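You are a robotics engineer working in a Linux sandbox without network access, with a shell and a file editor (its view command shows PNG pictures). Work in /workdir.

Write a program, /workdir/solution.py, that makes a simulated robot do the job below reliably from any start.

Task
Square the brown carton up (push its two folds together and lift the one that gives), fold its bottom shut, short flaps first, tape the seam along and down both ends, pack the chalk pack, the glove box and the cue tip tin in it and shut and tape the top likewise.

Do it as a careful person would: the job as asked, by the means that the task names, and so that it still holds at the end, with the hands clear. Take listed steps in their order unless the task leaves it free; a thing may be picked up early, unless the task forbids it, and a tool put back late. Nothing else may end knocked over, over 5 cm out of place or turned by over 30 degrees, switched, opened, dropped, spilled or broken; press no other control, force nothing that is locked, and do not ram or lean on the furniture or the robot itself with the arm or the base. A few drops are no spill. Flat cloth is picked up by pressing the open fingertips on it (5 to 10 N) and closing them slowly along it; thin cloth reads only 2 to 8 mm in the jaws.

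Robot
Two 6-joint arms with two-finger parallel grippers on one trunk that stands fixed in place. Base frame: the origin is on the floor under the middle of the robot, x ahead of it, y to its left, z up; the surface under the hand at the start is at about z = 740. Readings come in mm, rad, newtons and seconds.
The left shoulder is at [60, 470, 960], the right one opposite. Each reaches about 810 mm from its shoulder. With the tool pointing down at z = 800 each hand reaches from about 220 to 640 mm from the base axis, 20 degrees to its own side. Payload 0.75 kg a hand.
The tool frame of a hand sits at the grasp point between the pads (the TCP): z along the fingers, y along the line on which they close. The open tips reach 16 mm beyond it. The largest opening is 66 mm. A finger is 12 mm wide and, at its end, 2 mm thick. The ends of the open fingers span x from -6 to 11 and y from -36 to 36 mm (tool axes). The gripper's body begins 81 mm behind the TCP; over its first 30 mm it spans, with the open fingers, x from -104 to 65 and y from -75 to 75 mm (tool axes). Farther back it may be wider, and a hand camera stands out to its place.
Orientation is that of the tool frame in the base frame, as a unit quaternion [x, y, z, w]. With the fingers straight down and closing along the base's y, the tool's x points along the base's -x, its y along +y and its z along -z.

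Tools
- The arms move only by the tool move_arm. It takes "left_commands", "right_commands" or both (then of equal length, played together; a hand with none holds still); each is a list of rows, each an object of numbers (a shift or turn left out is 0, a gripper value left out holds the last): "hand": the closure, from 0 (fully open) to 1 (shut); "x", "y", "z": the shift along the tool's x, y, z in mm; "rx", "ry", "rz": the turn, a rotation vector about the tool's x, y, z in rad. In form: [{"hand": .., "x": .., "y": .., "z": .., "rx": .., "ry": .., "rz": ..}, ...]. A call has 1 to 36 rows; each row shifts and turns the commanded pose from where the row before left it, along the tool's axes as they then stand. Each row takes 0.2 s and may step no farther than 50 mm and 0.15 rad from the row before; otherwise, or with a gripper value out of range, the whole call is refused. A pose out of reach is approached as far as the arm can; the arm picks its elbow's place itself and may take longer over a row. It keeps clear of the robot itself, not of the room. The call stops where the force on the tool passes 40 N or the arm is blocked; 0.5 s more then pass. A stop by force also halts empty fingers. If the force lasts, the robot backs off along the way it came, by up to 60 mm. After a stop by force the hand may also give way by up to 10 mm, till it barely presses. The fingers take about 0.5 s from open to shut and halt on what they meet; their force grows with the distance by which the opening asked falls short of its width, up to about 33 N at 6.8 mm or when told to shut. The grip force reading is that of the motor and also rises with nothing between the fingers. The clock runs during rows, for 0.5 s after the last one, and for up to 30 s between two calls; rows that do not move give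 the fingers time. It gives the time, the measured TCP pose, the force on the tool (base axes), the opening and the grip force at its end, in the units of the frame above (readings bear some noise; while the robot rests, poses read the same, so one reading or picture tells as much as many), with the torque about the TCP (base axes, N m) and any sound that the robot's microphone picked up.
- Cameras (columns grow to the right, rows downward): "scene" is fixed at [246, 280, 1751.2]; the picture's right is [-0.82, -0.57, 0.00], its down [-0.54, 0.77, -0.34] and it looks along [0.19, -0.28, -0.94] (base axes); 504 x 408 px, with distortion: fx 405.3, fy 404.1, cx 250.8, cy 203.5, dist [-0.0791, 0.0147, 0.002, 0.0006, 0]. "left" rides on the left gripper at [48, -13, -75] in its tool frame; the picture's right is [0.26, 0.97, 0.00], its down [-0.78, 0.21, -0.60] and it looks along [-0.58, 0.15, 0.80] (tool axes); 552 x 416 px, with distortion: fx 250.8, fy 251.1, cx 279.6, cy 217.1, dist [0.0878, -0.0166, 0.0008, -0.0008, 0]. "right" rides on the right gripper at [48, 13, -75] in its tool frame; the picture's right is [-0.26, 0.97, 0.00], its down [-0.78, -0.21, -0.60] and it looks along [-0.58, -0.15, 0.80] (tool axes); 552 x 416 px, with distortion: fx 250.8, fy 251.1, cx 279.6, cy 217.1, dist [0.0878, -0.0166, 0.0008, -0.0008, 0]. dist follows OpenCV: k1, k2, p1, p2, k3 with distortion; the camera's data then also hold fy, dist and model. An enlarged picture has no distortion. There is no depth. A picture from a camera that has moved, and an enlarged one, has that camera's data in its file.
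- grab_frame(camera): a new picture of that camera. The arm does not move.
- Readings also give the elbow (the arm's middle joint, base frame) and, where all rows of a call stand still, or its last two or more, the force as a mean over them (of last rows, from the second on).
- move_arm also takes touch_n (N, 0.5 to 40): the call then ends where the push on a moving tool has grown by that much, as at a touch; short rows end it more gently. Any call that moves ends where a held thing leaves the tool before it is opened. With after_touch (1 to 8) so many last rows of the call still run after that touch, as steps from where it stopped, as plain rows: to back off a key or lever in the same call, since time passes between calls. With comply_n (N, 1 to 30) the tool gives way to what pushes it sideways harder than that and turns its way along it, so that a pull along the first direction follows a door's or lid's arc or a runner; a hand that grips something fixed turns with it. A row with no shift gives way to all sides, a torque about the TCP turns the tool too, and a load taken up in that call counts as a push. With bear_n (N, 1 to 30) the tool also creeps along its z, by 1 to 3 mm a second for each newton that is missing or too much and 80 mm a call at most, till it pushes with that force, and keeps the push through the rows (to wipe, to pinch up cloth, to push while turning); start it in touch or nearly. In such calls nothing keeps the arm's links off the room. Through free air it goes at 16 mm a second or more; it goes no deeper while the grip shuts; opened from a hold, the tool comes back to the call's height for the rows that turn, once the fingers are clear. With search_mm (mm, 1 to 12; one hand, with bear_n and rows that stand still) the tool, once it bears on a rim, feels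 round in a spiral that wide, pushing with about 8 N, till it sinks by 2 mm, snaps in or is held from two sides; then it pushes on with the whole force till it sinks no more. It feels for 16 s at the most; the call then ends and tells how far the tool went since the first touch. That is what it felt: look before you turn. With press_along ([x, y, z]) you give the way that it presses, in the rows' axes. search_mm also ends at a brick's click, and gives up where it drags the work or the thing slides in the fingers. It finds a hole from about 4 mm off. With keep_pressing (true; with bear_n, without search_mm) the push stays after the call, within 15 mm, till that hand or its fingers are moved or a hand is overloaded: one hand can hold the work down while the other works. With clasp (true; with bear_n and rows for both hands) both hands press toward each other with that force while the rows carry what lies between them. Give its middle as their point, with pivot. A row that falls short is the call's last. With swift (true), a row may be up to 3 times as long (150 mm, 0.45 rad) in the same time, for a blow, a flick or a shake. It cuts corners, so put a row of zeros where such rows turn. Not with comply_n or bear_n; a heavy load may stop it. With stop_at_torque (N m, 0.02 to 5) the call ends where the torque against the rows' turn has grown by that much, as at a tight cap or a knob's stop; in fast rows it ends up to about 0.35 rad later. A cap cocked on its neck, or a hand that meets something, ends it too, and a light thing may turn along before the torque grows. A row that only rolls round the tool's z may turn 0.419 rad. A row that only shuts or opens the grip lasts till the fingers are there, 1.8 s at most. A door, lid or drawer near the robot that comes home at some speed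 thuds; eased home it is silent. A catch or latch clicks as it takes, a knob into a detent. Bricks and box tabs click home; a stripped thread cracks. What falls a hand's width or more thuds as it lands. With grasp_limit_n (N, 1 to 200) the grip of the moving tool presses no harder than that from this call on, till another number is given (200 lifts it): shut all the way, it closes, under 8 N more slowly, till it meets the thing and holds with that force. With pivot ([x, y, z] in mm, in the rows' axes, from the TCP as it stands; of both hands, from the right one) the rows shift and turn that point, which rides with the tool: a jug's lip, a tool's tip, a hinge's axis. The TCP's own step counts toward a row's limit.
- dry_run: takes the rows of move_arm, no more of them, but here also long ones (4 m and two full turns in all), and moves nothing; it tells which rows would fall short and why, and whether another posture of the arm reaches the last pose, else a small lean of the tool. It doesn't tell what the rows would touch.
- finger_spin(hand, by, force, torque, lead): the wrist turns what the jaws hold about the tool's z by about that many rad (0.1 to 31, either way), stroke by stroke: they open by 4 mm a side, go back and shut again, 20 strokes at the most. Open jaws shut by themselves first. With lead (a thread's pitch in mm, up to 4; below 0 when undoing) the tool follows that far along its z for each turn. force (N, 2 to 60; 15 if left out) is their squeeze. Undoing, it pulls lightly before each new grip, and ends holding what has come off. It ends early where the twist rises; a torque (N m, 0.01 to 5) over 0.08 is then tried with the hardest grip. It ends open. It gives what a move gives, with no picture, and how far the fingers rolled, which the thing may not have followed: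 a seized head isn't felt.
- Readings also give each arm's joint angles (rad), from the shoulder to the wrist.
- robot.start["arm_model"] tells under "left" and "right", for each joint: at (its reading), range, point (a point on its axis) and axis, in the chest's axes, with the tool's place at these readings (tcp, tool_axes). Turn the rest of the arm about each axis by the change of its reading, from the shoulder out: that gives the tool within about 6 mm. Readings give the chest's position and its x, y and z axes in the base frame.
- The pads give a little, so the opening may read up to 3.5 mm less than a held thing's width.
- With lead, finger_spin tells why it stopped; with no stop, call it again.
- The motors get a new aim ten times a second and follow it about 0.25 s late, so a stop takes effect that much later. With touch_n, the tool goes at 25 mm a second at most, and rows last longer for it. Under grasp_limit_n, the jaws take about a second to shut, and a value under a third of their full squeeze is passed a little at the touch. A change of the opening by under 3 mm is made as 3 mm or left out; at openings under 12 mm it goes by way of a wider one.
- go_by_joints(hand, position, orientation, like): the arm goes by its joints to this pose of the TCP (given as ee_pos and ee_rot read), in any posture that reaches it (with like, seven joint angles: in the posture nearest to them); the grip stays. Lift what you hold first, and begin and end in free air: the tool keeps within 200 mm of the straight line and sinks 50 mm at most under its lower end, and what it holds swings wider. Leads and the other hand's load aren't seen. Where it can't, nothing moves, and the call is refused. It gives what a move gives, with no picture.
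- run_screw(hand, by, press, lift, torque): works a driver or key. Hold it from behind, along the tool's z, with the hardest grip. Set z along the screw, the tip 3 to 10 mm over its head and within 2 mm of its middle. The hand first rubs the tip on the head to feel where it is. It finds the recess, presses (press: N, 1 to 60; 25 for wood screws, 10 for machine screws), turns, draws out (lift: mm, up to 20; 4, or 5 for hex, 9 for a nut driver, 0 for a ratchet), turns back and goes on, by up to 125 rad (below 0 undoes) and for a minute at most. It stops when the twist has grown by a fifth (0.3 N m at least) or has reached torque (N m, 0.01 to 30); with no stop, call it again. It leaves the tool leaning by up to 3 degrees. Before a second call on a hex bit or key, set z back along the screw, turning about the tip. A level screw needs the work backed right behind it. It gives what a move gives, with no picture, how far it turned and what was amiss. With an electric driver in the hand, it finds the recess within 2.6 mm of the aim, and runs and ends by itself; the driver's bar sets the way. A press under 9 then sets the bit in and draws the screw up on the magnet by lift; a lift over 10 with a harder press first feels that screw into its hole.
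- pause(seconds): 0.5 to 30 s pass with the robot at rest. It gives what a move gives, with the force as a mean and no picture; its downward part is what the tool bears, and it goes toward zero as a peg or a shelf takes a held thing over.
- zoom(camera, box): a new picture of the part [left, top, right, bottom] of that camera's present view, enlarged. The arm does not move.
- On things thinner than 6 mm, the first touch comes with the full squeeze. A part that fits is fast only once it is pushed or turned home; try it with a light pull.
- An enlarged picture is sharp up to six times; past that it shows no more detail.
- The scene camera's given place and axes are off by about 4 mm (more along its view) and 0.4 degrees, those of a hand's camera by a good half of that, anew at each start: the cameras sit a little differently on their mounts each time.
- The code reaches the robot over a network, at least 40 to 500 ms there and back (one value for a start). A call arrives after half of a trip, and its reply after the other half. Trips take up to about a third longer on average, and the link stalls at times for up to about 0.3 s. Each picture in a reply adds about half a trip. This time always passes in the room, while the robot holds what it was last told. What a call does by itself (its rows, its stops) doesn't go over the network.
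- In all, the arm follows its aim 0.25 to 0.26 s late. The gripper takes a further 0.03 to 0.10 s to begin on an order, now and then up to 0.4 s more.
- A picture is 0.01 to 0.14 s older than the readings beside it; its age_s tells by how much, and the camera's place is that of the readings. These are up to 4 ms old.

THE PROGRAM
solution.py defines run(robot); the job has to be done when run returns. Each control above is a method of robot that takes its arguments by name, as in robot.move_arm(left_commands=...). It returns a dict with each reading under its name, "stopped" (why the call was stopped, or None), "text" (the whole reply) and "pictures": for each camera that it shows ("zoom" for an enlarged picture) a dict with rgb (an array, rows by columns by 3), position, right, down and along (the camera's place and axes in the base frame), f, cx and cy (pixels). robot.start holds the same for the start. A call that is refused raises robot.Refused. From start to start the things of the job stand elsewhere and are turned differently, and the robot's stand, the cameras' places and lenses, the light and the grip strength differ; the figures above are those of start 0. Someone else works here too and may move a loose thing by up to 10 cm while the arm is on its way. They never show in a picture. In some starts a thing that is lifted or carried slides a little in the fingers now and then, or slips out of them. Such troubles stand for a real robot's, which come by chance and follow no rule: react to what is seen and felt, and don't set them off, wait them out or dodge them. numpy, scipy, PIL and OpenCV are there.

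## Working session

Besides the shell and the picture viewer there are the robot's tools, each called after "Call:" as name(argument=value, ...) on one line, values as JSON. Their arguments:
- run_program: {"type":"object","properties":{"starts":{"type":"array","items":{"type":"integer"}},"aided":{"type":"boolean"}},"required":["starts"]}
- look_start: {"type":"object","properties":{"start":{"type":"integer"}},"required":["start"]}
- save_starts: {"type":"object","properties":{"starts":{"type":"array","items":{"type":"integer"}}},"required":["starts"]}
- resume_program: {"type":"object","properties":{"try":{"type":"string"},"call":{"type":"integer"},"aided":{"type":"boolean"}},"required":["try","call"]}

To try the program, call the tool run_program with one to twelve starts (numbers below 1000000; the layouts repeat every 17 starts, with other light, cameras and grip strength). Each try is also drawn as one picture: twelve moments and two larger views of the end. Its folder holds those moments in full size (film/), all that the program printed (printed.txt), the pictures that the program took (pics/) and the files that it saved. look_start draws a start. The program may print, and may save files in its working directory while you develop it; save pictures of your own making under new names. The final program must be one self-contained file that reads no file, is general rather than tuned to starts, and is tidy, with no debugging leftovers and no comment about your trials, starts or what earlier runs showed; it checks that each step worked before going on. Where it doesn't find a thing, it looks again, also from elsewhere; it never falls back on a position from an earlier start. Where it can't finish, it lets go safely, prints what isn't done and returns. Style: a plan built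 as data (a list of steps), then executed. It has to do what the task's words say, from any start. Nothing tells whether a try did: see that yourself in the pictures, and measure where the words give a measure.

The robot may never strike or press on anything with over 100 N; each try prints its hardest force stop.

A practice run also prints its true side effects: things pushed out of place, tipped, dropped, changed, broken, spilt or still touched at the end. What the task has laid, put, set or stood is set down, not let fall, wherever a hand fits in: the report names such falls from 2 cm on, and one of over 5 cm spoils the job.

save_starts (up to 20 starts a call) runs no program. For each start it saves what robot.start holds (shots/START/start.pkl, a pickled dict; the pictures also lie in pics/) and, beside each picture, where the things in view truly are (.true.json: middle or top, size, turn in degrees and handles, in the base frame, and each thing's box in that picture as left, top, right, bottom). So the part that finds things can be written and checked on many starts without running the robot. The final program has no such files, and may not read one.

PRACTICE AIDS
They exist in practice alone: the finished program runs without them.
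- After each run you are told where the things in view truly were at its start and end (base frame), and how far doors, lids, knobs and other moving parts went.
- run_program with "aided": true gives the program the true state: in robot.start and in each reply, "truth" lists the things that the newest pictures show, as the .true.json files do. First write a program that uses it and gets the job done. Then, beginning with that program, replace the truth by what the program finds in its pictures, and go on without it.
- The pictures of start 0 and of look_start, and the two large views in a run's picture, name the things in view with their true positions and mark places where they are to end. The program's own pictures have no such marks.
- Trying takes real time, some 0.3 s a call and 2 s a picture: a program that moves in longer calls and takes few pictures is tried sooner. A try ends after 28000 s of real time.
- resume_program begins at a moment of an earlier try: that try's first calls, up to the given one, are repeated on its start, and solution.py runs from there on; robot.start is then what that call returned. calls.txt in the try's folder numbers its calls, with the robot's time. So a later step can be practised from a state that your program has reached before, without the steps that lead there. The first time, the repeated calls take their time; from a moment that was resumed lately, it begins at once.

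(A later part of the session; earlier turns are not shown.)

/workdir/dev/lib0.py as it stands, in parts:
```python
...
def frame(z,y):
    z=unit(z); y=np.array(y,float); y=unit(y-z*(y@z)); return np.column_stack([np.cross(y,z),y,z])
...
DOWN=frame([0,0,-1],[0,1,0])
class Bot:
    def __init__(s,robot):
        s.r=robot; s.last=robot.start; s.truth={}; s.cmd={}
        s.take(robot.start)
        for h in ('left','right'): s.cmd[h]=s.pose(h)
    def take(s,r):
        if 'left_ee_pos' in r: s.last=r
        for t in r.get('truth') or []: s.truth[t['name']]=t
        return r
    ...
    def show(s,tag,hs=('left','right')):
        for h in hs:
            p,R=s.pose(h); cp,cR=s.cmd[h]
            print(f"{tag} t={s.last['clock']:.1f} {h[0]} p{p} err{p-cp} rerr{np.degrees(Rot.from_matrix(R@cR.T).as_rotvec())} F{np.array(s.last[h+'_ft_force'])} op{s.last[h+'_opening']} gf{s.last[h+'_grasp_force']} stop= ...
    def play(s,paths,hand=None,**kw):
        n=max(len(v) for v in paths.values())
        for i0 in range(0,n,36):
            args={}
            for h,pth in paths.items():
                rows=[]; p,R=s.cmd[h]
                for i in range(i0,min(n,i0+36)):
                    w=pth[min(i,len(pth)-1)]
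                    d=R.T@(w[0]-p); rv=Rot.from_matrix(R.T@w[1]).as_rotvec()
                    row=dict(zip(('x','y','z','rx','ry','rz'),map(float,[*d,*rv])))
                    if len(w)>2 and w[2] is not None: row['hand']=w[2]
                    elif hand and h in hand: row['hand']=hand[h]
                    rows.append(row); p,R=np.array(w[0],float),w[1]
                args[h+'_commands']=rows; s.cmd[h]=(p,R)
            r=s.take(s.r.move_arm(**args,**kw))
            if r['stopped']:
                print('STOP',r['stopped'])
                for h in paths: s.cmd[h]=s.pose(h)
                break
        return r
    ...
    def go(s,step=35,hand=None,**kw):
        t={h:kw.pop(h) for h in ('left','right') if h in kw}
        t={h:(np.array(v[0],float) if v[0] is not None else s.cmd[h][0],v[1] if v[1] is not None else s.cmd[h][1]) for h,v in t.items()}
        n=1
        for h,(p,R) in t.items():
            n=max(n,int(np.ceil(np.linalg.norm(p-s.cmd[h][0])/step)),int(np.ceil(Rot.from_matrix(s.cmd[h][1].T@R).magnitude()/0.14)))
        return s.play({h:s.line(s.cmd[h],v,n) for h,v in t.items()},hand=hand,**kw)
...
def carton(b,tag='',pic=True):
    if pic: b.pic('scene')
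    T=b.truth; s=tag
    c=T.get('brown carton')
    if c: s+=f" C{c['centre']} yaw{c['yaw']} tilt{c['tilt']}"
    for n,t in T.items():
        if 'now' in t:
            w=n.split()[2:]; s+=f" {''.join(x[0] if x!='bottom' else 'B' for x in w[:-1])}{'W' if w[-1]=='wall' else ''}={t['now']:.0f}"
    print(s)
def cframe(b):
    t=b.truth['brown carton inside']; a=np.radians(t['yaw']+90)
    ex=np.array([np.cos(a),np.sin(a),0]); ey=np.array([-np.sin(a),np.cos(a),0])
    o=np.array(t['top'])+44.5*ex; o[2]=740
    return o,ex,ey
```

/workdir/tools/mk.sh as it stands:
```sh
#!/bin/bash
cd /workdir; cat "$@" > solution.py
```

Call:
run_program(starts=[8], aided=true)

```text
start 8: the program ran to its end; ended at 32 s after 35 calls; force stops 0; side effects: carton left is still touched; picture: runs/004_start8/film.png
truly, at the start (base frame, mm): chalk pack middle [616.0, 193.0, 753.0], turned -109.0 degrees; brown carton inside top [410.0, -55.0, 818.0], turned -90.0 degrees; glove box middle [497.0, 154.0, 756.0], turned -129.0 degrees; cue tip tin middle [409.0, 254.0, 752.0], turned 49.0 degrees; brown carton back bottom flap middle [366.0, -205.0, 751.0], turned to 0.0 degrees (shut 90.0, open 0.0); brown carton front bottom flap middle [366.0, -55.0, 742.0], turned to 0.0 degrees (shut 90.0, open 0.0); brown carton right bottom flap middle [370.0, -240.0, 744.0], turned to -0.0 degrees (shut 90.0, open 0.0); brown carton left bottom flap middle [370.0, -20.0, 748.0], turned to 0.0 degrees (shut 90.0, open 0.0); brown carton back wall middle [455.0, -205.0, 751.0], turned to 178.0 degrees (shut 90.0, open 0.0); brown carton right wall middle [455.0, -240.0, 744.0], turned to 2.0 degrees (shut 90.0, open 0.0); brown carton left wall middle [455.0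, -20.0, 748.0], turned to 2.0 degrees (shut 90.0, open 0.0); brown carton back top flap middle [544.0, -205.0, 751.0], turned to 0.0 degrees (shut 90.0, open 0.0); brown carton right top flap middle [540.0, -240.0, 744.0], turned to -0.0 degrees (shut 90.0, open 0.0); brown carton front top flap middle [544.0, -55.0, 742.0], turned to 0.0 degrees (shut 90.0, open 0.0); brown carton left top flap middle [540.0, -20.0, 748.0], turned to 0.0 degrees (shut 90.0, open 0.0)
truly, at the end (base frame, mm): brown carton middle [455.0, -51.0, 742.0], turned -90.0 degrees; chalk pack middle [616.0, 193.0, 753.0], turned -109.0 degrees; brown carton inside top [411.0, -51.0, 818.0], turned -90.0 degrees; glove box middle [497.0, 154.0, 756.0], turned -129.0 degrees; cue tip tin middle [409.0, 254.0, 752.0], turned 49.0 degrees; brown carton left wall middle [456.0, -16.0, 748.0], turned to 2.0 degrees (shut 90.0, open 0.0); brown carton left top flap middle [541.0, -17.0, 748.0], turned to 0.0 degrees (shut 90.0, open 0.0); brown carton left bottom flap middle [371.0, -15.0, 748.0], turned to 0.0 degrees (shut 90.0, open 0.0); brown carton front top flap middle [544.0, -52.0, 742.0], turned to 0.0 degrees (shut 90.0, open 0.0); brown carton front bottom flap middle [367.0, -50.0, 742.0], turned to 0.0 degrees (shut 90.0, open 0.0); brown carton back wall middle [454.0, -201.0, 751.0], turned to 178.0 degrees (shut 90.0, open 0.0); brown carton right wall middle [454.0, -236.0, 744.0], turned to 2.0 degrees (shut 90.0, open 0.0); brown carton back bottom flap middle [365.0, -200.0, 751.0], turned to 0.0 degrees (shut 90.0, open 0.0); brown carton back top flap middle [543.0, -202.0, 751.0], turned to 0.0 degrees (shut 90.0, open 0.0); brown carton right bottom flap middle [369.0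, -235.0, 744.0], turned to -0.0 degrees (shut 90.0, open 0.0); brown carton right top flap middle [539.0, -237.0, 744.0], turned to -0.0 degrees (shut 90.0, open 0.0)
truly, parts that move: brown carton back bottom flap turns from 90 (shut) to 0 (open) degrees: 0 at the start, 0 to 0 on the way, 0 at the end; brown carton front bottom flap turns from 90 (shut) to 0 (open) degrees: 0 at the start, 0 to 0 on the way, 0 at the end; brown carton right bottom flap turns from 90 (shut) to 0 (open) degrees: -0 at the start, -0 to -0 on the way, -0 at the end; brown carton left bottom flap turns from 90 (shut) to 0 (open) degrees: 0 at the start, 0 to 0 on the way, 0 at the end; brown carton back wall turns from 90 (shut) to 0 (open) degrees: 178 at the start, 178 to 178 on the way, 178 at the end; brown carton right wall turns from 90 (shut) to 0 (open) degrees: 2 at the start, 2 to 2 on the way, 2 at the end; brown carton left wall turns from 90 (shut) to 0 (open) degrees: 2 at the start, 2 to 2 on the way, 2 at the end; brown carton back top flap turns from 90 (shut) to 0 (open) degrees: 0 at the start, 0 to 0 on the way, 0 at the end
-5.5 -3.8 -8.1] rerr[-0.7  1.7 -0.2] F[ 0.4 -1.  -3.4] op32.9 gf0.0 stop=None
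 C[456.0, -50.0, 742.0] yaw-91.0 tilt0 bB=0 fB=0 rB=-0 lB=0 bW=178 rW=2 lW=2 bt=0 rt=-0 ft=0 lt=0
th30 t=21.3 l p[456.2  60.8 759.8] err[1.7 2.8 2.1] rerr[ 0.   0.  -0.2] F[-5.1  5.8  2.2] op32.9 gf0.1 stop=None
th30 t=21.3 r p[ 448.6 -294.6  824.9] err[-5.9 -3.7 -9.1] rerr[-0.8  1.8 -0.2] F[-0.6 -1.  -3.7] op32.9 gf0.1 stop=None
 C[456.0, -50.0, 742.0] yaw-91.0 tilt0 bB=0 fB=0 rB=-0 lB=0 bW=178 rW=2 lW=2 bt=0 rt=-0 ft=0 lt=0
th40 t=23.0 l p[456.1  60.8 759.8] err[1.6 2.8 2.1] rerr[ 0.   0.  -0.2] F[-7.5  7.4  1.8] op32.9 gf0.1 stop=None
th40 t=23.0 r p[ 450.  -279.3  846.4] err[-4.5 -3.4 -9. ] rerr[-0.7  1.7 -0.2] F[ 0.1 -0.2 -3.1] op32.9 gf0.0 stop=None
 C[456.0, -51.0, 742.0] yaw-91.0 tilt0 bB=0 fB=0 rB=-0 lB=0 bW=178 rW=2 lW=2 bt=0 rt=-0 ft=0 lt=0
th50 t=24.6 l p[456.3  60.4 759.9] err[1.8 2.4 2.2] rerr[ 0.   0.  -0.2] F[-5.9  6.9  1.5] op32.9 gf0.0 stop=None
th50 t=24.6 r p[ 450.7 -260.9  864.3] err[-3.8 -3.5 -9.6] rerr[-0.9  1.7 -0.2] F[-0.5 -0.3 -3. ] op32.9 gf0.0 stop=None
 C[456.0, -51.0, 742.0] yaw-91.0 tilt0 bB=0 fB=0 rB=-0 lB=0 bW=178 rW=2 lW=2 bt=0 rt=-0 ft=0 lt=0
th60 t=26.3 l p[456.4  60.3 759.9] err[1.9 2.3 2.2] rerr[ 0.   0.  -0.2] F[-5.6  6.4  1.8] op32.9 gf0.1 stop=None
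th60 t=26.3 r p[ 452.3 -239.8  884.2] err[-2.2 -3.8 -4.7] rerr[-0.6  1.1 -0.2] F[-3.3 -2.1 -1.2] op32.9 gf0.0 stop=None
 C[455.0, -51.0, 742.0] yaw-91.0 tilt0 bB=0 fB=0 rB=-0 lB=0 bW=178 rW=2 lW=2 bt=0 rt=-0 ft=0 lt=0
th70 t=27.9 l p[456.4  60.1 759.9] err[1.9 2.1 2.2] rerr[ 0.   0.  -0.2] F[-5.1  5.2  1.1] op32.9 gf0.1 stop=None
th70 t=27.9 r p[ 452.8 -214.6  900.1] err[-1.7 -2.3  0.1] rerr[-0.4  0.6  0. ] F[-6.2 -5.2 -0.1] op32.9 gf0.1 stop=None
 C[455.0, -51.0, 742.0] yaw-91.0 tilt0 bB=0 fB=0 rB=-0 lB=0 bW=178 rW=2 lW=2 bt=0 rt=-0 ft=0 lt=0
th80 t=29.6 l p[456.4  60.  759.8] err[1.9 2.  2.1] rerr[ 0.   0.  -0.2] F[-5.1  5.5  1. ] op32.9 gf0.1 stop=None
th80 t=29.6 r p[ 453.1 -190.7  907.3] err[-1.4 -3.7  0.6] rerr[-0.5  0.7 -0.2] F[-5.7 -4.8  0. ] op32.9 gf0.1 stop=None
 C[455.0, -51.0, 742.0] yaw-90.0 tilt0 bB=0 fB=0 rB=-0 lB=0 bW=178 rW=2 lW=2 bt=0 rt=-0 ft=0 lt=0
th90 t=31.2 l p[456.4  59.9 759.8] err[1.9 1.9 2.1] rerr[ 0.   0.  -0.2] F[-3.7  4.3  1. ] op32.9 gf0.0 stop=None
th90 t=31.2 r p[ 452.7 -164.5  908.6] err[-1.8 -3.5 -0.4] rerr[-0.6  0.6 -0. ] F[-5.6 -5.4 -0.7] op32.9 gf0.1 stop=None
 C[455.0, -51.0, 742.0] yaw-90.0 tilt0 bB=0 fB=0 rB=-0 lB=0 bW=178 rW=2 lW=2 bt=0 rt=-0 ft=0 lt=0
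```

```bash
cd /workdir; head -24 runs/004_start8/printed.txt | cut -c1-170
```

```text
 bB=0 fB=0 rB=-0 lB=0 bW=178 rW=2 lW=2 bt=0 rt=-0 ft=0 lt=0
a t=3.2 l p[451.9  80.4 858.7] err[-2.6  0.4 -1.3] rerr[0.5 0.3 0.2] F[-8.   7.1 -0.4] op32.9 gf0.0 stop=None
a t=3.2 r p[ 454.6 -342.   864.4] err[0.1 3.  4.4] rerr[ 0.7 -0.4 -0.5] F[1.  0.5 3.2] op32.9 gf0.0 stop=None
a t=4.5 l p[456.3  76.4 785. ] err[ 1.8 -3.6  5. ] rerr[-0.1 -0.2  0. ] F[-0.4  0.5  1.8] op32.9 gf0.0 stop=None
a t=4.5 r p[ 456.5 -341.6  784.3] err[2.  3.4 4.3] rerr[ 0.7 -0.4 -0.5] F[ 2.  -0.3  2.8] op32.9 gf0.0 stop=None
STOP stopped in row 10 (left hand): the force on the tool changed by as much as was asked; the commanded pose now lies on the row's line, as far along as the tool got
touch t=7.0 l p[455.6  77.6 755.7] err[0. 0. 0.] rerr[0. 0. 0.] F[ 5.9 -7.4  2.3] op32.8 gf0.0 stop=stopped in row 10 (left hand): the force on the tool changed by as muc
up t=7.9 l p[455.3  77.6 755.8] err[-0.3  0.  -1.9] rerr[ 0.   0.  -0.1] F[ 7.3 -7.5 -0.5] op33.1 gf0.5 stop=None
STOP stopped in row 10 (right hand): the force on the tool changed by as much as was asked; the commanded pose now lies on the row's line, as far along as the tool got
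touch t=10.5 r p[ 458.7 -340.9  757. ] err[0. 0. 0.] rerr[0. 0. 0.] F[0.5 1.4 0.5] op32.8 gf0.0 stop=stopped in row 10 (right hand): the force on the tool changed by as m
up t=11.3 r p[ 457.6 -341.5  756.9] err[-1.1 -0.6 -2.1] rerr[-0.2  0.2  0.1] F[ 2.4  0.6 -1.4] op32.9 gf0.0 stop=None
b t=13.4 l p[456.1  61.3 760. ] err[1.6 3.3 2.3] rerr[-0.1  0.1 -0.2] F[-7.7  8.2  2.9] op32.9 gf0.1 stop=None
b t=13.4 r p[ 449.9 -323.6  757.2] err[-4.6 -2.6 -1.8] rerr[-0.2  0.6  0. ] F[-4.2 -1.6 -0.1] op32.9 gf0.0 stop=None
 C[455.0, -55.0, 742.0] yaw-90.0 tilt0 bB=0 fB=0 rB=-0 lB=0 bW=178 rW=2 lW=2 bt=0 rt=-0 ft=0 lt=0
th0 t=14.7 l p[456.   61.4 759.9] err[1.5 3.4 2.2] rerr[ 0.   0.  -0.2] F[-7.4  8.2  1.7] op32.9 gf0.1 stop=None
th0 t=14.7 r p[ 450.9 -316.4  759.8] err[-3.6 -5.4  0.8] rerr[-0.4  0.4 -0.2] F[-4.5 -3.   1.7] op32.9 gf0.1 stop=None
 C[456.0, -50.0, 742.0] yaw-91.0 tilt0 bB=0 fB=0 rB=-0 lB=0 bW=178 rW=2 lW=2 bt=0 rt=-0 ft=0 lt=0
th5 t=15.9 l p[456.   61.4 759.9] err[1.5 3.4 2.2] rerr[ 0.   0.  -0.2] F[-6.8  7.8  1.7] op32.9 gf0.0 stop=None
th5 t=15.9 r p[ 447.9 -314.8  764.3] err[-6.6 -4.4 -7.8] rerr[-0.7  1.7  0. ] F[-0.1 -0.5 -3.3] op32.9 gf0.1 stop=None
 C[456.0, -50.0, 742.0] yaw-91.0 tilt0 bB=0 fB=0 rB=-0 lB=0 bW=178 rW=2 lW=2 bt=0 rt=-0 ft=0 lt=0
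th10 t=17.2 l p[456.1  61.3 759.9] err[1.6 3.3 2.2] rerr[ 0.   0.  -0.2] F[-6.9  6.7  1.8] op32.9 gf0.1 stop=None
th10 t=17.2 r p[ 448.2 -312.5  776.8] err[-6.3 -3.8 -8.2] rerr[-0.7  1.7  0. ] F[-0.8 -1.  -2.9] op32.9 gf0.1 stop=None
 C[456.0, -50.0, 742.0] yaw-91.0 tilt0 bB=0 fB=0 rB=-0 lB=0 bW=178 rW=2 lW=2 bt=0 rt=-0 ft=0 lt=0
th15 t=18.4 l p[456.1  61.1 759.9] err[1.6 3.1 2.2] rerr[ 0.   0.  -0.2] F[-5.7  7.7  1.9] op32.9 gf0.1 stop=None
```

View /workdir/runs/004_start8/film.png

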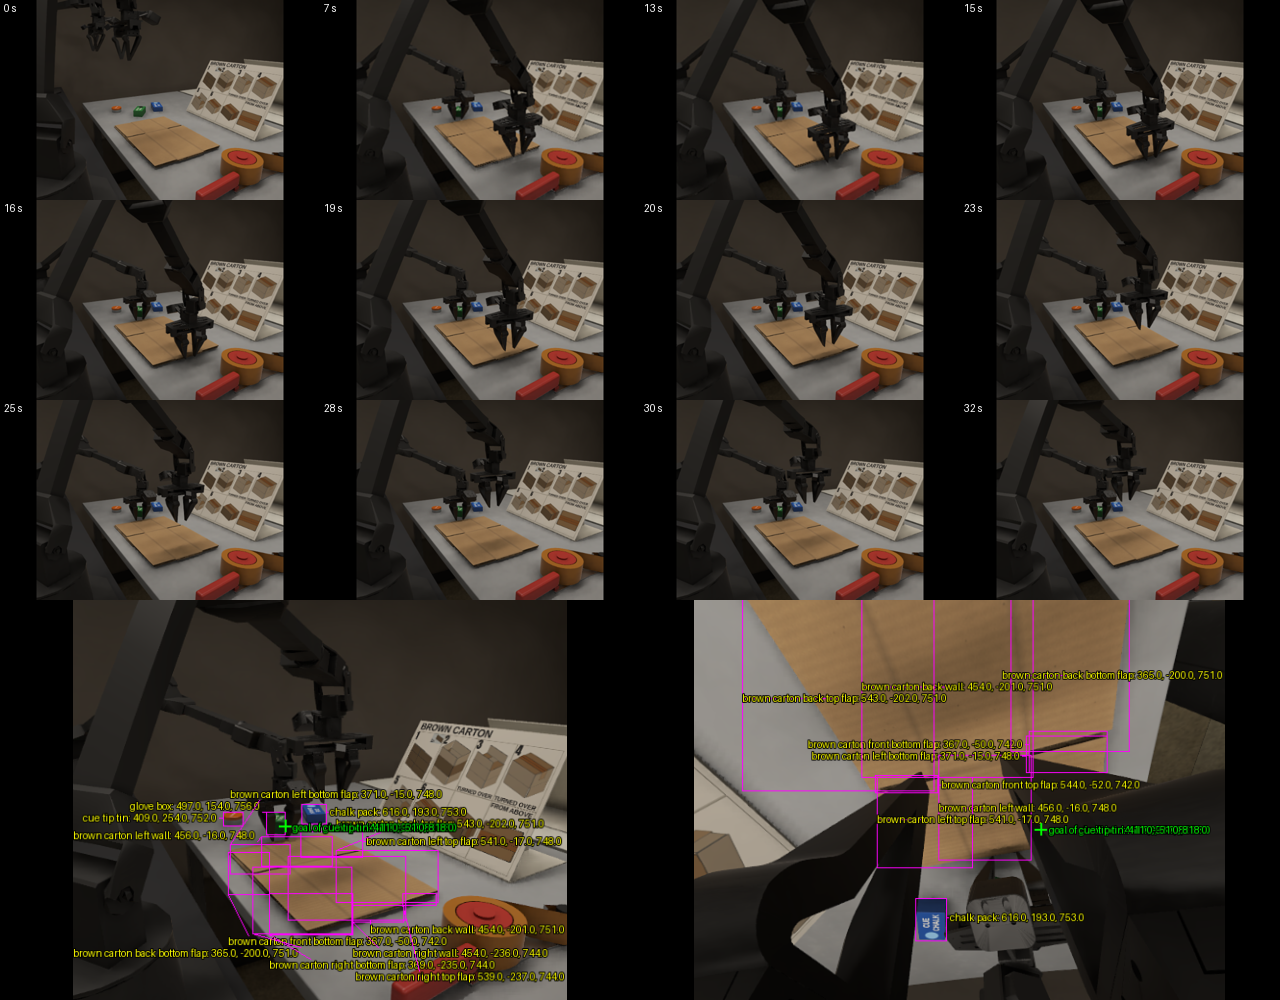

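```bash
cd /workdir; python3 - <<'EOF'
s=open('dev/lib0.py').read()
s=s.replace("class Bot:","""_log=open('log.txt','a')
def print(*a):
    _log.write(' '.join(str(x) for x in a)+'\\n'); _log.flush()
class Bot:""",1)
s=s.replace(""" stop={s.last['stopped']}")""",""" {'STOP' if s.last['stopped'] else ''}")""")
s=s.replace("print('STOP',r['stopped'])","print('STOP',r['stopped'][:90])")
s=s.replace(""" rerr{np.degrees(Rot.from_matrix(R@cR.T).as_rotvec())}""",""" re{np.degrees(Rot.from_matrix(R@cR.T).magnitude()):.0f}""")
s=s.replace("for n,t in T.items():","for n,t in sorted(T.items()):")
open('dev/lib0.py','w').write(s)
EOF
cat > dev/e2.py <<'EOF'
def run(robot):
    b=Bot(robot); carton(b)
    o,ex,ey=cframe(b); Z=np.array([0,0,1.])
    P=lambda x,y,z:o+ex*x+ey*y+Z*z
    RL=frame(-Z,ex); RR=frame(-Z,-ex)
    b.go(left=(P(0,135,120),RL),right=(P(0,-290,120),RR),hand={'left':0.5,'right':0.5})
    b.go(left=(P(0,135,40),RL),right=(P(0,-290,40),RR))
    b.go(left=(P(0,135,14),RL),right=(P(0,-290,14),RR),step=6); b.show('a')
    zl=zr=15
    b.go(left=(P(0,105,zl),None),right=(P(0,-252,zr),None),step=5); b.show('b'); carton(b)
    for th in (5,10,15,20,30,40,50,60,70,80,90):
        a=np.radians(th)
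        b.go(right=(P(0,-110-150*np.cos(a)+10,zr+150*np.sin(a)),None),step=8); b.show(f'th{th}'); carton(b)
EOF
tools/mk.sh dev/lib0.py dev/e2.py
```

```text
(no output)
```

Call:
run_program(starts=[8], aided=true)

```text
start 8: the program ran to its end; ended at 25 s after 28 calls; force stops 0; side effects: carton left is still touched; picture: runs/005_start8/film.png
truly, at the start (base frame, mm): chalk pack middle [616.0, 193.0, 753.0], turned -109.0 degrees; brown carton inside top [410.0, -55.0, 818.0], turned -90.0 degrees; glove box middle [497.0, 154.0, 756.0], turned -129.0 degrees; cue tip tin middle [409.0, 254.0, 752.0], turned 49.0 degrees; brown carton back bottom flap middle [366.0, -205.0, 751.0], turned to 0.0 degrees (shut 90.0, open 0.0); brown carton front bottom flap middle [366.0, -55.0, 742.0], turned to 0.0 degrees (shut 90.0, open 0.0); brown carton right bottom flap middle [370.0, -240.0, 744.0], turned to -0.0 degrees (shut 90.0, open 0.0); brown carton left bottom flap middle [370.0, -20.0, 748.0], turned to 0.0 degrees (shut 90.0, open 0.0); brown carton back wall middle [455.0, -205.0, 751.0], turned to 178.0 degrees (shut 90.0, open 0.0); brown carton right wall middle [455.0, -240.0, 744.0], turned to 2.0 degrees (shut 90.0, open 0.0); brown carton left wall middle [455.0, -20.0, 748.0], turned to 2.0 degrees (shut 90.0, open 0.0); brown carton back top flap middle [544.0, -205.0, 751.0], turned to 0.0 degrees (shut 90.0, open 0.0); brown carton right top flap middle [540.0, -240.0, 744.0], turned to -0.0 degrees (shut 90.0, open 0.0); brown carton front top flap middle [544.0, -55.0, 742.0], turned to 0.0 degrees (shut 90.0, open 0.0); brown carton left top flap middle [540.0, -20.0, 748.0], turned to 0.0 degrees (shut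 90.0, open 0.0)
truly, at the end (base frame, mm): chalk pack middle [616.0, 193.0, 753.0], turned -109.0 degrees; brown carton inside top [410.0, -57.0, 818.0], turned -90.0 degrees; glove box middle [497.0, 154.0, 756.0], turned -129.0 degrees; cue tip tin middle [409.0, 254.0, 752.0], turned 49.0 degrees; brown carton left wall middle [454.0, -22.0, 748.0], turned to 2.0 degrees (shut 90.0, open 0.0); brown carton left top flap middle [539.0, -22.0, 748.0], turned to 0.0 degrees (shut 90.0, open 0.0); brown carton left bottom flap middle [369.0, -22.0, 748.0], turned to 0.0 degrees (shut 90.0, open 0.0); brown carton front top flap middle [543.0, -57.0, 742.0], turned to 0.0 degrees (shut 90.0, open 0.0); brown carton front bottom flap middle [365.0, -57.0, 742.0], turned to 0.0 degrees (shut 90.0, open 0.0); brown carton back wall middle [454.0, -207.0, 751.0], turned to 178.0 degrees (shut 90.0, open 0.0); brown carton right wall middle [454.0, -242.0, 744.0], turned to 2.0 degrees (shut 90.0, open 0.0); brown carton back bottom flap middle [365.0, -207.0, 751.0], turned to 0.1 degrees (shut 90.0, open 0.0); brown carton back top flap middle [543.0, -207.0, 751.0], turned to 0.1 degrees (shut 90.0, open 0.0); brown carton right bottom flap middle [369.0, -242.0, 744.0], turned to -0.1 degrees (shut 90.0, open 0.0); brown carton right top flap middle [539.0, -242.0, 744.0], turned to -0.1 degrees (shut 90.0, open 0.0); red tape gun middle [484.0, -463.0, 769.0], turned 5.0 degrees
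truly, parts that move: brown carton back bottom flap turns from 90 (shut) to 0 (open) degrees: 0 at the start, 0 to 0.1 on the way, 0.1 at the end; brown carton front bottom flap turns from 90 (shut) to 0 (open) degrees: 0 at the start, 0 to 0 on the way, 0 at the end; brown carton right bottom flap turns from 90 (shut) to 0 (open) degrees: -0 at the start, -0.1 to -0 on the way, -0.1 at the end; brown carton left bottom flap turns from 90 (shut) to 0 (open) degrees: 0 at the start, 0 to 0 on the way, 0 at the end; brown carton back wall turns from 90 (shut) to 0 (open) degrees: 178 at the start, 178 to 178 on the way, 178 at the end; brown carton right wall turns from 90 (shut) to 0 (open) degrees: 2 at the start, 2 to 2 on the way, 2 at the end; brown carton left wall turns from 90 (shut) to 0 (open) degrees: 2 at the start, 2 to 2 on the way, 2 at the end; brown carton back top flap turns from 90 (shut) to 0 (open) degrees: 0 at the start, 0 to 0.1 on the way, 0.1 at the end
```

```bash
cd /workdir; d=$(ls -d runs/* | tail -1); ls $d; cat $d/log.txt | cut -c1-170
```

```text
calls.txt
film
film.png
log.txt
pics
printed.txt
solution.py
 bB=0 bt=0 bW=178 fB=0 ft=0 lB=0 lt=0 lW=2 rB=-0 rt=-0 rW=2
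a t=6.1 l p[455.7  77.4 757. ] err[ 1.2 -2.6  3. ] re0 F[-1.2 -0.3  2.3] op32.9 gf0.0 
a t=6.1 r p[ 455.3 -341.   756.7] err[0.8 4.  2.7] re1 F[-1.3 -1.5  2.2] op32.9 gf0.1 
b t=8.3 l p[461.   59.8 755.6] err[6.5 9.8 0.6] re1 F[-10.1  13.3   5.7] op32.8 gf0.0 
b t=8.3 r p[ 456.3 -319.4  756.5] err[  1.8 -12.4   1.5] re1 F[-8.9 -9.5  6.8] op33.3 gf0.9 
 bB=0 bt=0 bW=178 fB=0 ft=0 lB=0 lt=0 lW=2 rB=-0 rt=-0 rW=2
th5 t=9.6 l p[460.9  59.8 755.6] err[6.4 9.8 0.6] re1 F[-9.1 13.9  6.2] op32.6 gf0.2 
th5 t=9.6 r p[ 451.5 -319.3  757.2] err[ -3.  -14.9 -10.9] re2 F[-0.8 -7.1 -3.7] op32.9 gf0.1 
 bB=0 bt=0 bW=178 fB=0 ft=0 lB=0 lt=0 lW=2 rB=-0 rt=-0 rW=2
th10 t=10.8 l p[461.   59.8 755.6] err[6.5 9.8 0.6] re1 F[-9.  13.2  5.2] op32.6 gf0.1 
th10 t=10.8 r p[ 452.4 -318.8  769.6] err[ -2.1 -16.1 -11.4] re2 F[-1.1 -7.4 -2.7] op32.9 gf0.0 
 bB=0 bt=0 bW=178 fB=0 ft=0 lB=0 lt=0 lW=2 rB=-0 rt=-0 rW=2
th15 t=12.0 l p[461.   59.8 755.6] err[6.5 9.8 0.6] re1 F[-7.5 12.5  5.1] op32.6 gf0.0 
th15 t=12.0 r p[ 452.3 -318.1  783. ] err[ -2.2 -18.2 -10.8] re2 F[-0.7 -6.8 -3.2] op32.9 gf0.2 
 bB=0 bt=0 bW=178 fB=0 ft=0 lB=0 lt=0 lW=2 rB=-0 rt=-0 rW=2
th20 t=13.3 l p[460.8  58.4 755.6] err[6.3 8.4 0.6] re1 F[-7.8  9.8  3.7] op32.9 gf0.1 
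th20 t=13.3 r p[ 449.5 -294.5  797.6] err[-5.   1.5 -8.7] re2 F[-0.4 -0.2 -3.2] op32.9 gf0.1 
 bB=0 bt=0 bW=178 fB=0 ft=0 lB=0 lt=0 lW=2 rB=-0 rt=-0 rW=2
th30 t=15.1 l p[458.9  55.  755.6] err[4.4 5.  0.6] re1 F[-6.8  8.9  2.9] op32.9 gf0.0 
th30 t=15.1 r p[ 450.5 -286.3  819.7] err[ -4.   -1.4 -10.3] re2 F[ 0.3 -1.4 -3.9] op32.9 gf0.1 
 bB=0 bt=0 bW=178 fB=0 ft=0 lB=0 lt=0 lW=2 rB=-0 rt=-0 rW=2
th40 t=16.8 l p[458.9  54.8 755.6] err[4.4 4.8 0.6] re1 F[-5.5  7.3  1.9] op32.9 gf0.0 
th40 t=16.8 r p[ 451.1 -271.1  842.1] err[-3.4 -1.2 -9.3] re2 F[-0.1 -0.4 -2.5] op32.9 gf0.0 
 bB=0 bt=0 bW=178 fB=0 ft=0 lB=0 lt=0 lW=2 rB=-0 rt=-0 rW=2
th50 t=18.4 l p[458.9  54.6 755.6] err[4.4 4.6 0.6] re1 F[-5.   6.5  3.1] op32.9 gf0.0 
th50 t=18.4 r p[ 451.9 -252.7  860.4] err[-2.6 -1.3 -9.5] re1 F[-0.4 -0.5 -3.6] op32.9 gf0.0 
 bB=0 bt=0 bW=178 fB=0 ft=0 lB=0 lt=0 lW=2 rB=-0 rt=-0 rW=2
th60 t=20.2 l p[458.9  54.4 755.7] err[4.4 4.4 0.7] re1 F[-5.4  7.6  3.8] op32.9 gf0.1 
th60 t=20.2 r p[ 451.7 -230.9  879.1] err[-2.8 -0.9 -5.8] re1 F[-3.2 -2.5 -2. ] op32.9 gf0.1 
 bB=0 bt=0 bW=178 fB=0 ft=0 lB=0 lt=0 lW=2 rB=-0 rt=-0 rW=2
th70 t=21.8 l p[458.9  54.3 755.7] err[4.4 4.3 0.7] re1 F[-5.   7.2  2.4] op32.9 gf0.0 
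th70 t=21.8 r p[ 453.3 -206.7  896. ] err[-1.2 -0.4  0. ] re0 F[-5.7 -3.9 -0.4] op32.9 gf0.2 
 bB=0 bt=0 bW=178 fB=0 ft=0 lB=0 lt=0 lW=2 rB=-0 rt=-0 rW=2
th80 t=23.4 l p[458.9  54.1 755.7] err[4.4 4.1 0.7] re1 F[-4.7  6.4  1.7] op32.9 gf0.0 
th80 t=23.4 r p[ 454.  -181.4  902.7] err[-0.5 -0.4 -0. ] re0 F[-6.6 -5.2 -0.5] op32.9 gf0.1 
 bB=0 bt=0 bW=178 fB=0 ft=0 lB=0 lt=0 lW=2 rB=-0 rt=-0 rW=2
th90 t=25.1 l p[458.9  54.  755.7] err[4.4 4.  0.7] re1 F[-4.8  6.8  2.9] op32.9 gf0.1 
th90 t=25.1 r p[ 454.3 -156.5  905.2] err[-0.2 -1.5  0.2] re0 F[-7.5 -5.7 -0.6] op32.9 gf0.0 
 bB=0 bt=0 bW=178 fB=0 ft=0 lB=0 lt=0 lW=2 rB=-0 rt=-0 rW=2
```

```bash
cd /workdir; d=$(ls -d runs/* | tail -1); ls $d/pics | grep scene.png | tr '\n' ' '; python3 - <<'EOF'
import cv2,glob,numpy as np
fs=sorted(glob.glob('/workdir/runs/005_start8/pics/*scene.png'))[2:8]
ims=[cv2.resize(cv2.imread(f)[170:370,140:440],None,fx=1.7,fy=1.7,interpolation=cv2.INTER_CUBIC) for f in fs]
cv2.imwrite('/tmp/a.png',np.vstack([np.hstack(ims[:3]),np.hstack(ims[3:])]))
EOF
```

```text
000_scene.png 001_scene.png 007_scene.png 009_scene.png 011_scene.png 013_scene.png 015_scene.png 017_scene.png 019_scene.png 021_scene.png 023_scene.png 025_scene.png 027_scene.png 029_scene.png 
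```

View /tmp/a.png

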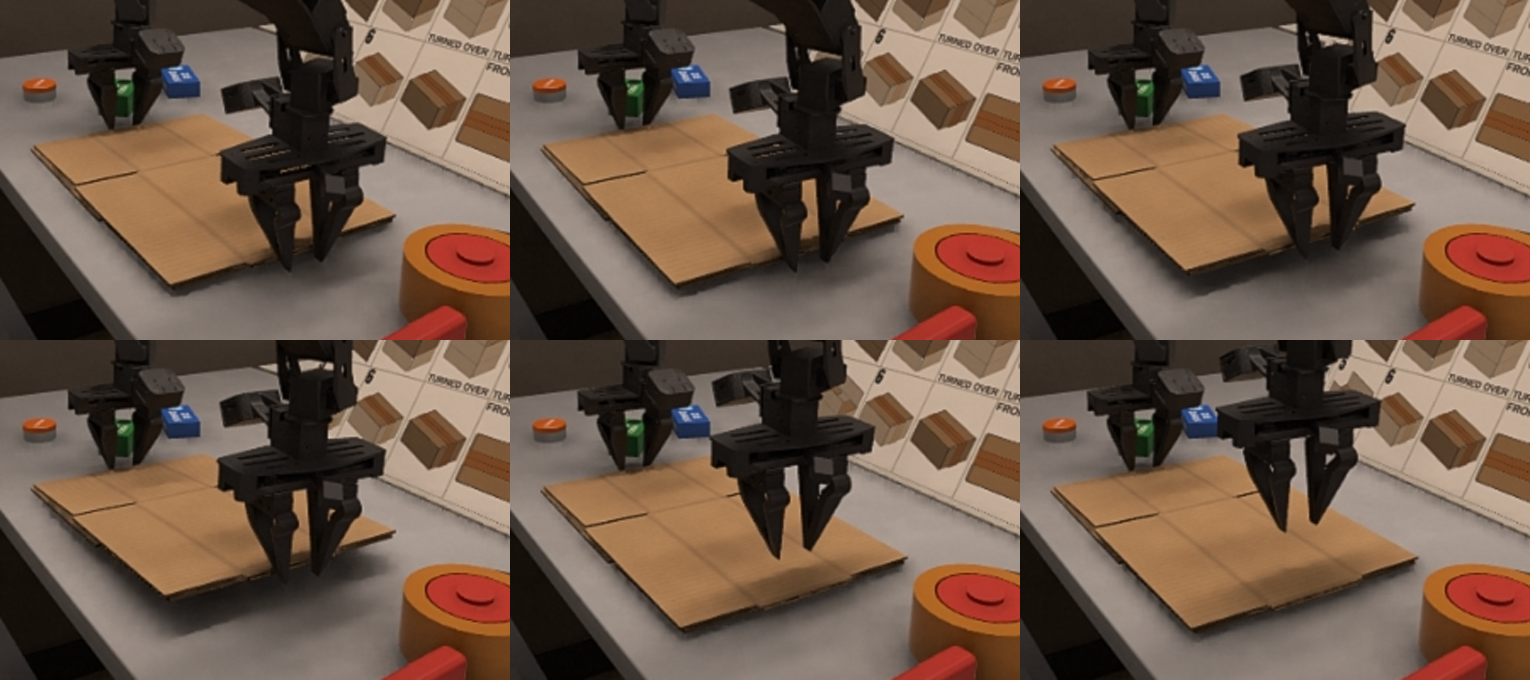

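```bash
cd /workdir; cat > dev/e2.py <<'EOF'
def run(robot):
    b=Bot(robot); carton(b)
    o,ex,ey=cframe(b); Z=np.array([0,0,1.])
    P=lambda x,y,z:o+ex*x+ey*y+Z*z
    RL=frame(-Z,ex); RR=frame(-Z,-ex)
    b.go(left=(P(0,135,120),RL),right=(P(0,-290,120),RR),hand={'left':0.5,'right':0.5})
    b.go(left=(P(0,135,40),RL),right=(P(0,-290,40),RR))
    b.go(left=(P(0,135,14),RL),right=(P(0,-290,14),RR),step=6); b.show('a')
    zl=zr=15
    b.go(left=(P(0,105,zl),None),right=(P(0,-252,zr),None),step=5); b.show('b'); carton(b)
    for k in range(1,9):
        b.go(left=(P(0,105-4*k,zl),None),right=(P(0,-252+4*k,zr+min(k*8,24)),None),step=3); b.show(f'k{k}'); carton(b)
        if b.truth['brown carton left wall']['now']>6: break
    for k in range(8):
        th=b.truth['brown carton left wall']['now']+10
        a=np.radians(th)
        b.go(left=(P(0,105,zl),None),right=(P(0,-110-150*np.cos(a)+10,zr+150*np.sin(a)),None),step=8); b.show(f'th{th}'); carton(b)
EOF
tools/mk.sh dev/lib0.py dev/e2.py; cat > tools/lg.sh <<'EOF'
#!/bin/bash
cd /workdir; d=$(ls -d runs/* | tail -${1:-1} | head -1); echo $d $(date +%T); cat $d/log.txt | cut -c1-190; tail -5 $d/printed.txt
EOF
chmod +x tools/lg.sh
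```

```text
(no output)
```

Call:
run_program(starts=[8], aided=true)

```text
start 8: the program ran to its end; ended at 30 s after 38 calls; force stops 1, the hardest at 40 N; side effects: none; picture: runs/006_start8/film.png
truly, at the start (base frame, mm): chalk pack middle [616.0, 193.0, 753.0], turned -109.0 degrees; brown carton inside top [410.0, -55.0, 818.0], turned -90.0 degrees; glove box middle [497.0, 154.0, 756.0], turned -129.0 degrees; cue tip tin middle [409.0, 254.0, 752.0], turned 49.0 degrees; brown carton back bottom flap middle [366.0, -205.0, 751.0], turned to 0.0 degrees (shut 90.0, open 0.0); brown carton front bottom flap middle [366.0, -55.0, 742.0], turned to 0.0 degrees (shut 90.0, open 0.0); brown carton right bottom flap middle [370.0, -240.0, 744.0], turned to -0.0 degrees (shut 90.0, open 0.0); brown carton left bottom flap middle [370.0, -20.0, 748.0], turned to 0.0 degrees (shut 90.0, open 0.0); brown carton back wall middle [455.0, -205.0, 751.0], turned to 178.0 degrees (shut 90.0, open 0.0); brown carton right wall middle [455.0, -240.0, 744.0], turned to 2.0 degrees (shut 90.0, open 0.0); brown carton left wall middle [455.0, -20.0, 748.0], turned to 2.0 degrees (shut 90.0, open 0.0); brown carton back top flap middle [544.0, -205.0, 751.0], turned to 0.0 degrees (shut 90.0, open 0.0); brown carton right top flap middle [540.0, -240.0, 744.0], turned to -0.0 degrees (shut 90.0, open 0.0); brown carton front top flap middle [544.0, -55.0, 742.0], turned to 0.0 degrees (shut 90.0, open 0.0); brown carton left top flap middle [540.0, -20.0, 748.0], turned to 0.0 degrees (shut 90.0, open 0.0)
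truly, at the end (base frame, mm): chalk pack middle [616.0, 193.0, 753.0], turned -109.0 degrees; brown carton inside top [414.0, -73.0, 818.0], turned -89.0 degrees; glove box middle [497.0, 154.0, 756.0], turned -129.0 degrees; cue tip tin middle [409.0, 254.0, 752.0], turned 49.0 degrees; brown carton right wall middle [463.0, -257.0, 744.0], turned to 2.0 degrees (shut 90.0, open 0.0); brown carton left wall middle [457.0, -37.0, 748.0], turned to 2.0 degrees (shut 90.0, open 0.0); brown carton back wall middle [462.0, -222.0, 751.0], turned to 178.0 degrees (shut 90.0, open 0.0); brown carton right bottom flap middle [378.0, -259.0, 744.0], turned to -0.1 degrees (shut 90.0, open 0.0); brown carton right top flap middle [548.0, -255.0, 744.0], turned to -0.0 degrees (shut 90.0, open 0.0); brown carton back bottom flap middle [373.0, -224.0, 751.0], turned to 0.1 degrees (shut 90.0, open 0.0); brown carton left bottom flap middle [372.0, -39.0, 748.0], turned to 0.0 degrees (shut 90.0, open 0.0); brown carton left top flap middle [542.0, -35.0, 748.0], turned to 0.0 degrees (shut 90.0, open 0.0); brown carton back top flap middle [551.0, -220.0, 751.0], turned to 0.1 degrees (shut 90.0, open 0.0); red tape gun middle [484.0, -463.0, 769.0], turned 5.0 degrees; brown carton front bottom flap middle [369.0, -74.0, 742.0], turned to 0.0 degrees (shut 90.0, open 0.0); leaflet middle [829.0, -130.0, 873.0], turned -90.0 degrees
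truly, parts that move: brown carton back bottom flap turns from 90 (shut) to 0 (open) degrees: 0 at the start, 0 to 0.1 on the way, 0.1 at the end; brown carton front bottom flap turns from 90 (shut) to 0 (open) degrees: 0 at the start, 0 to 0 on the way, 0 at the end; brown carton right bottom flap turns from 90 (shut) to 0 (open) degrees: -0 at the start, -0.1 to -0 on the way, -0.1 at the end; brown carton left bottom flap turns from 90 (shut) to 0 (open) degrees: 0 at the start, 0 to 0 on the way, 0 at the end; brown carton back wall turns from 90 (shut) to 0 (open) degrees: 178 at the start, 178 to 178 on the way, 178 at the end; brown carton right wall turns from 90 (shut) to 0 (open) degrees: 2 at the start, 2 to 2 on the way, 2 at the end; brown carton left wall turns from 90 (shut) to 0 (open) degrees: 2 at the start, 2 to 2 on the way, 2 at the end; brown carton back top flap turns from 90 (shut) to 0 (open) degrees: 0 at the start, 0 to 0.1 on the way, 0.1 at the end
```

```bash
/workdir/tools/lg.sh
```

```text
runs/006_start8 12:05:05
 bB=0 bt=0 bW=178 fB=0 ft=0 lB=0 lt=0 lW=2 rB=-0 rt=-0 rW=2
a t=6.1 l p[455.6  77.3 757.3] err[ 1.1 -2.7  3.3] re0 F[-0.1 -1.3  2.2] op32.9 gf0.0 
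a t=6.1 r p[ 456.4 -341.5  757. ] err[1.9 3.5 3. ] re1 F[ 0.1 -1.   2.1] op32.9 gf0.1 
b t=8.3 l p[460.9  59.5 755.6] err[6.4 9.5 0.6] re1 F[-9.5 12.6  5.2] op32.8 gf0.0 
b t=8.3 r p[ 456.6 -319.9  756.6] err[  2.1 -12.9   1.6] re1 F[-8.1 -9.2  6.2] op33.1 gf0.6 
 bB=0 bt=0 bW=178 fB=0 ft=0 lB=0 lt=0 lW=2 rB=-0 rt=-0 rW=2
k1 t=9.8 l p[461.3  59.4 755.7] err[ 6.8 13.4  0.7] re2 F[-11.2  16.5   6.9] op32.4 gf0.2 
k1 t=9.8 r p[ 454.4 -319.9  757.1] err[ -0.1 -16.9  -5.9] re2 F[-3.6 -8.6  0.1] op32.9 gf0.1 
 bB=0 bt=0 bW=178 fB=0 ft=0 lB=0 lt=0 lW=2 rB=-0 rt=-0 rW=2
k2 t=11.3 l p[462.7  59.  755.8] err[ 8.2 17.   0.8] re2 F[-15.6  20.9   9.9] op31.9 gf0.2 
k2 t=11.3 r p[ 452.7 -320.2  758.9] err[ -1.8 -21.2 -12.1] re3 F[-1.  -9.5 -4.4] op32.9 gf0.0 
 bB=0 bt=0 bW=178 fB=0 ft=0 lB=0 lt=0 lW=2 rB=-0 rt=-0 rW=2
k3 t=12.8 l p[464.   58.6 755.9] err[ 9.5 20.6  0.9] re3 F[-15.1  22.1  10.7] op31.7 gf0.0 
k3 t=12.8 r p[ 453.7 -320.4  767.4] err[ -0.8 -25.4 -11.6] re3 F[ -0.2 -11.5  -3.7] op32.9 gf0.1 
 bB=0 bt=0 bW=178 fB=0 ft=0 lB=0 lt=0 lW=2 rB=-0 rt=-0 rW=2
k4 t=14.0 l p[465.5  58.3 755.9] err[11.  24.3  0.9] re3 F[-18.4  26.9  12.4] op31.1 gf0.0 
k4 t=14.0 r p[ 455.  -320.8  768.7] err[  0.5 -29.8 -10.3] re3 F[ -2.1 -13.5  -2.7] op32.9 gf0.0 
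 bB=0 bt=0 bW=178 fB=0 ft=0 lB=0 lt=0 lW=2 rB=-0 rt=-0 rW=2
k5 t=15.2 l p[466.8  58.  755.6] err[12.3 28.   0.6] re4 F[-19.9  29.5  14.3] op30.8 gf0.0 
k5 t=15.2 r p[ 457.8 -320.9  770.5] err[  3.3 -33.9  -8.5] re3 F[ -4.2 -16.2  -0.5] op32.9 gf0.1 
 bB=0 bt=0 bW=178 fB=0 ft=0 lB=0 lt=0 lW=2 rB=-0 rt=-0 rW=2
STOP stopped in row 2 (left hand): the force on the tool passed its limit at 40 N (the readings
k6 t=16.7 l p[468.3  57.5 756. ] err[0. 0. 0.] re0 F[ 3.6 -4.2  2.3] op32.6 gf0.0 STOP
k6 t=16.7 r p[ 458.7 -321.2  771.4] err[0. 0. 0.] re0 F[ 0.2  0.4 -0.1] op32.9 gf0.0 STOP
 bB=0 bt=0 bW=178 fB=-0 ft=0 lB=0 lt=0 lW=2 rB=-0 rt=-0 rW=2
k7 t=19.5 l p[461.8  41.3 758.8] err[ 7.3 19.3  3.8] re0 F[-8.2 10.4  1.5] op29.5 gf0.0 
k7 t=19.5 r p[ 455.  -296.1  777.6] err[  0.5 -17.1  -1.4] re0 F[-5.3 -3.1  0.7] op32.9 gf0.0 
 bB=0 bt=0 bW=178 fB=0 ft=0 lB=0 lt=0 lW=2 rB=-0 rt=-0 rW=2
k8 t=20.8 l p[460.3  38.1 759.8] err[ 5.8 20.1  4.8] re1 F[-8.7 11.1  1.7] op29.5 gf0.1 
k8 t=20.8 r p[ 454.3 -292.3  778.2] err[ -0.2 -17.3  -0.8] re0 F[-4.9 -2.6  2.6] op32.9 gf0.0 
 bB=0 bt=0 bW=178 fB=0 ft=0 lB=0 lt=0 lW=2 rB=-0 rt=-0 rW=2
th12.0 t=22.5 l p[450.6  53.9 755.9] err[-3.9  3.9  0.9] re2 F[  8.3 -12.    1.2] op29.5 gf0.1 
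th12.0 t=22.5 r p[ 454.1 -313.9  779.1] err[ -0.4 -12.2  -7.1] re1 F[ 6.5  2.6 -2.7] op32.9 gf0.1 
 bB=0 bt=0 bW=178 fB=0 ft=0 lB=0 lt=0 lW=2 rB=-0 rt=-0 rW=2
th12.0 t=23.5 l p[450.5  54.5 755.9] err[-4.   4.5  0.9] re2 F[  6.2 -11.6   0.7] op29.5 gf0.1 
th12.0 t=23.5 r p[ 454.  -314.   779.2] err[ -0.5 -12.3  -7. ] re1 F[ 6.4  2.3 -3.9] op32.9 gf0.1 
 bB=0 bt=0 bW=178 fB=0 ft=0 lB=0 lt=0 lW=2 rB=-0 rt=-0 rW=2
th12.0 t=24.6 l p[450.5  54.7 755.9] err[-4.   4.7  0.9] re1 F[  6.  -10.7   0. ] op29.5 gf0.0 
th12.0 t=24.6 r p[ 454.  -314.1  779.3] err[ -0.5 -12.4  -6.9] re1 F[ 5.7  2.6 -2.3] op32.9 gf0.0 
 bB=0 bt=0 bW=178 fB=0 ft=0 lB=0 lt=0 lW=2 rB=-0 rt=-0 rW=2
th12.0 t=25.6 l p[450.5  54.9 755.9] err[-4.   4.9  0.9] re1 F[  6.3 -10.4   1.1] op29.5 gf0.0 
th12.0 t=25.6 r p[ 453.9 -314.2  779.3] err[ -0.6 -12.5  -6.9] re1 F[ 5.8  2.4 -2.7] op32.9 gf0.0 
 bB=0 bt=0 bW=178 fB=0 ft=0 lB=0 lt=0 lW=2 rB=-0 rt=-0 rW=2
th12.0 t=26.6 l p[450.4  54.9 756. ] err[-4.1  4.9  1. ] re1 F[ 6.5 -9.2  1.1] op29.5 gf0.0 
th12.0 t=26.6 r p[ 453.8 -314.2  779.4] err[ -0.7 -12.5  -6.8] re1 F[ 5.1  2.9 -2.5] op32.9 gf0.0 
 bB=0 bt=0 bW=178 fB=0 ft=0 lB=0 lt=0 lW=2 rB=-0 rt=-0 rW=2
th12.0 t=27.7 l p[450.4  55.2 756. ] err[-4.1  5.2  1. ] re1 F[ 5.8 -9.1  0.8] op29.5 gf0.2 
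th12.0 t=27.7 r p[ 453.8 -314.3  779.5] err[ -0.7 -12.6  -6.7] re1 F[ 5.2  3.8 -3.3] op32.9 gf0.0 
 bB=0 bt=0 bW=178 fB=0 ft=0 lB=0 lt=0 lW=2 rB=-0 rt=-0 rW=2
th12.0 t=28.8 l p[450.7  55.7 756. ] err[-3.8  5.7  1. ] re1 F[ 4.6 -8.1 -0.2] op29.5 gf0.0 
th12.0 t=28.8 r p[ 453.7 -314.4  779.5] err[ -0.8 -12.7  -6.7] re1 F[ 6.1  2.9 -2. ] op32.9 gf0.1 
 bB=0 bt=0 bW=178 fB=0 ft=0 lB=0 lt=0 lW=2 rB=-0 rt=-0 rW=2
th12.0 t=29.9 l p[450.8  56.  756. ] err[-3.7  6.   1. ] re1 F[ 4.1 -7.7  0.3] op29.5 gf0.1 
th12.0 t=29.9 r p[ 453.6 -314.6  779.6] err[ -0.9 -12.9  -6.6] re1 F[ 6.2  2.4 -1.9] op32.9 gf0.1 
 bB=0 bt=0 bW=178 fB=0 ft=0 lB=0 lt=0 lW=2 rB=-0 rt=-0 rW=2
```

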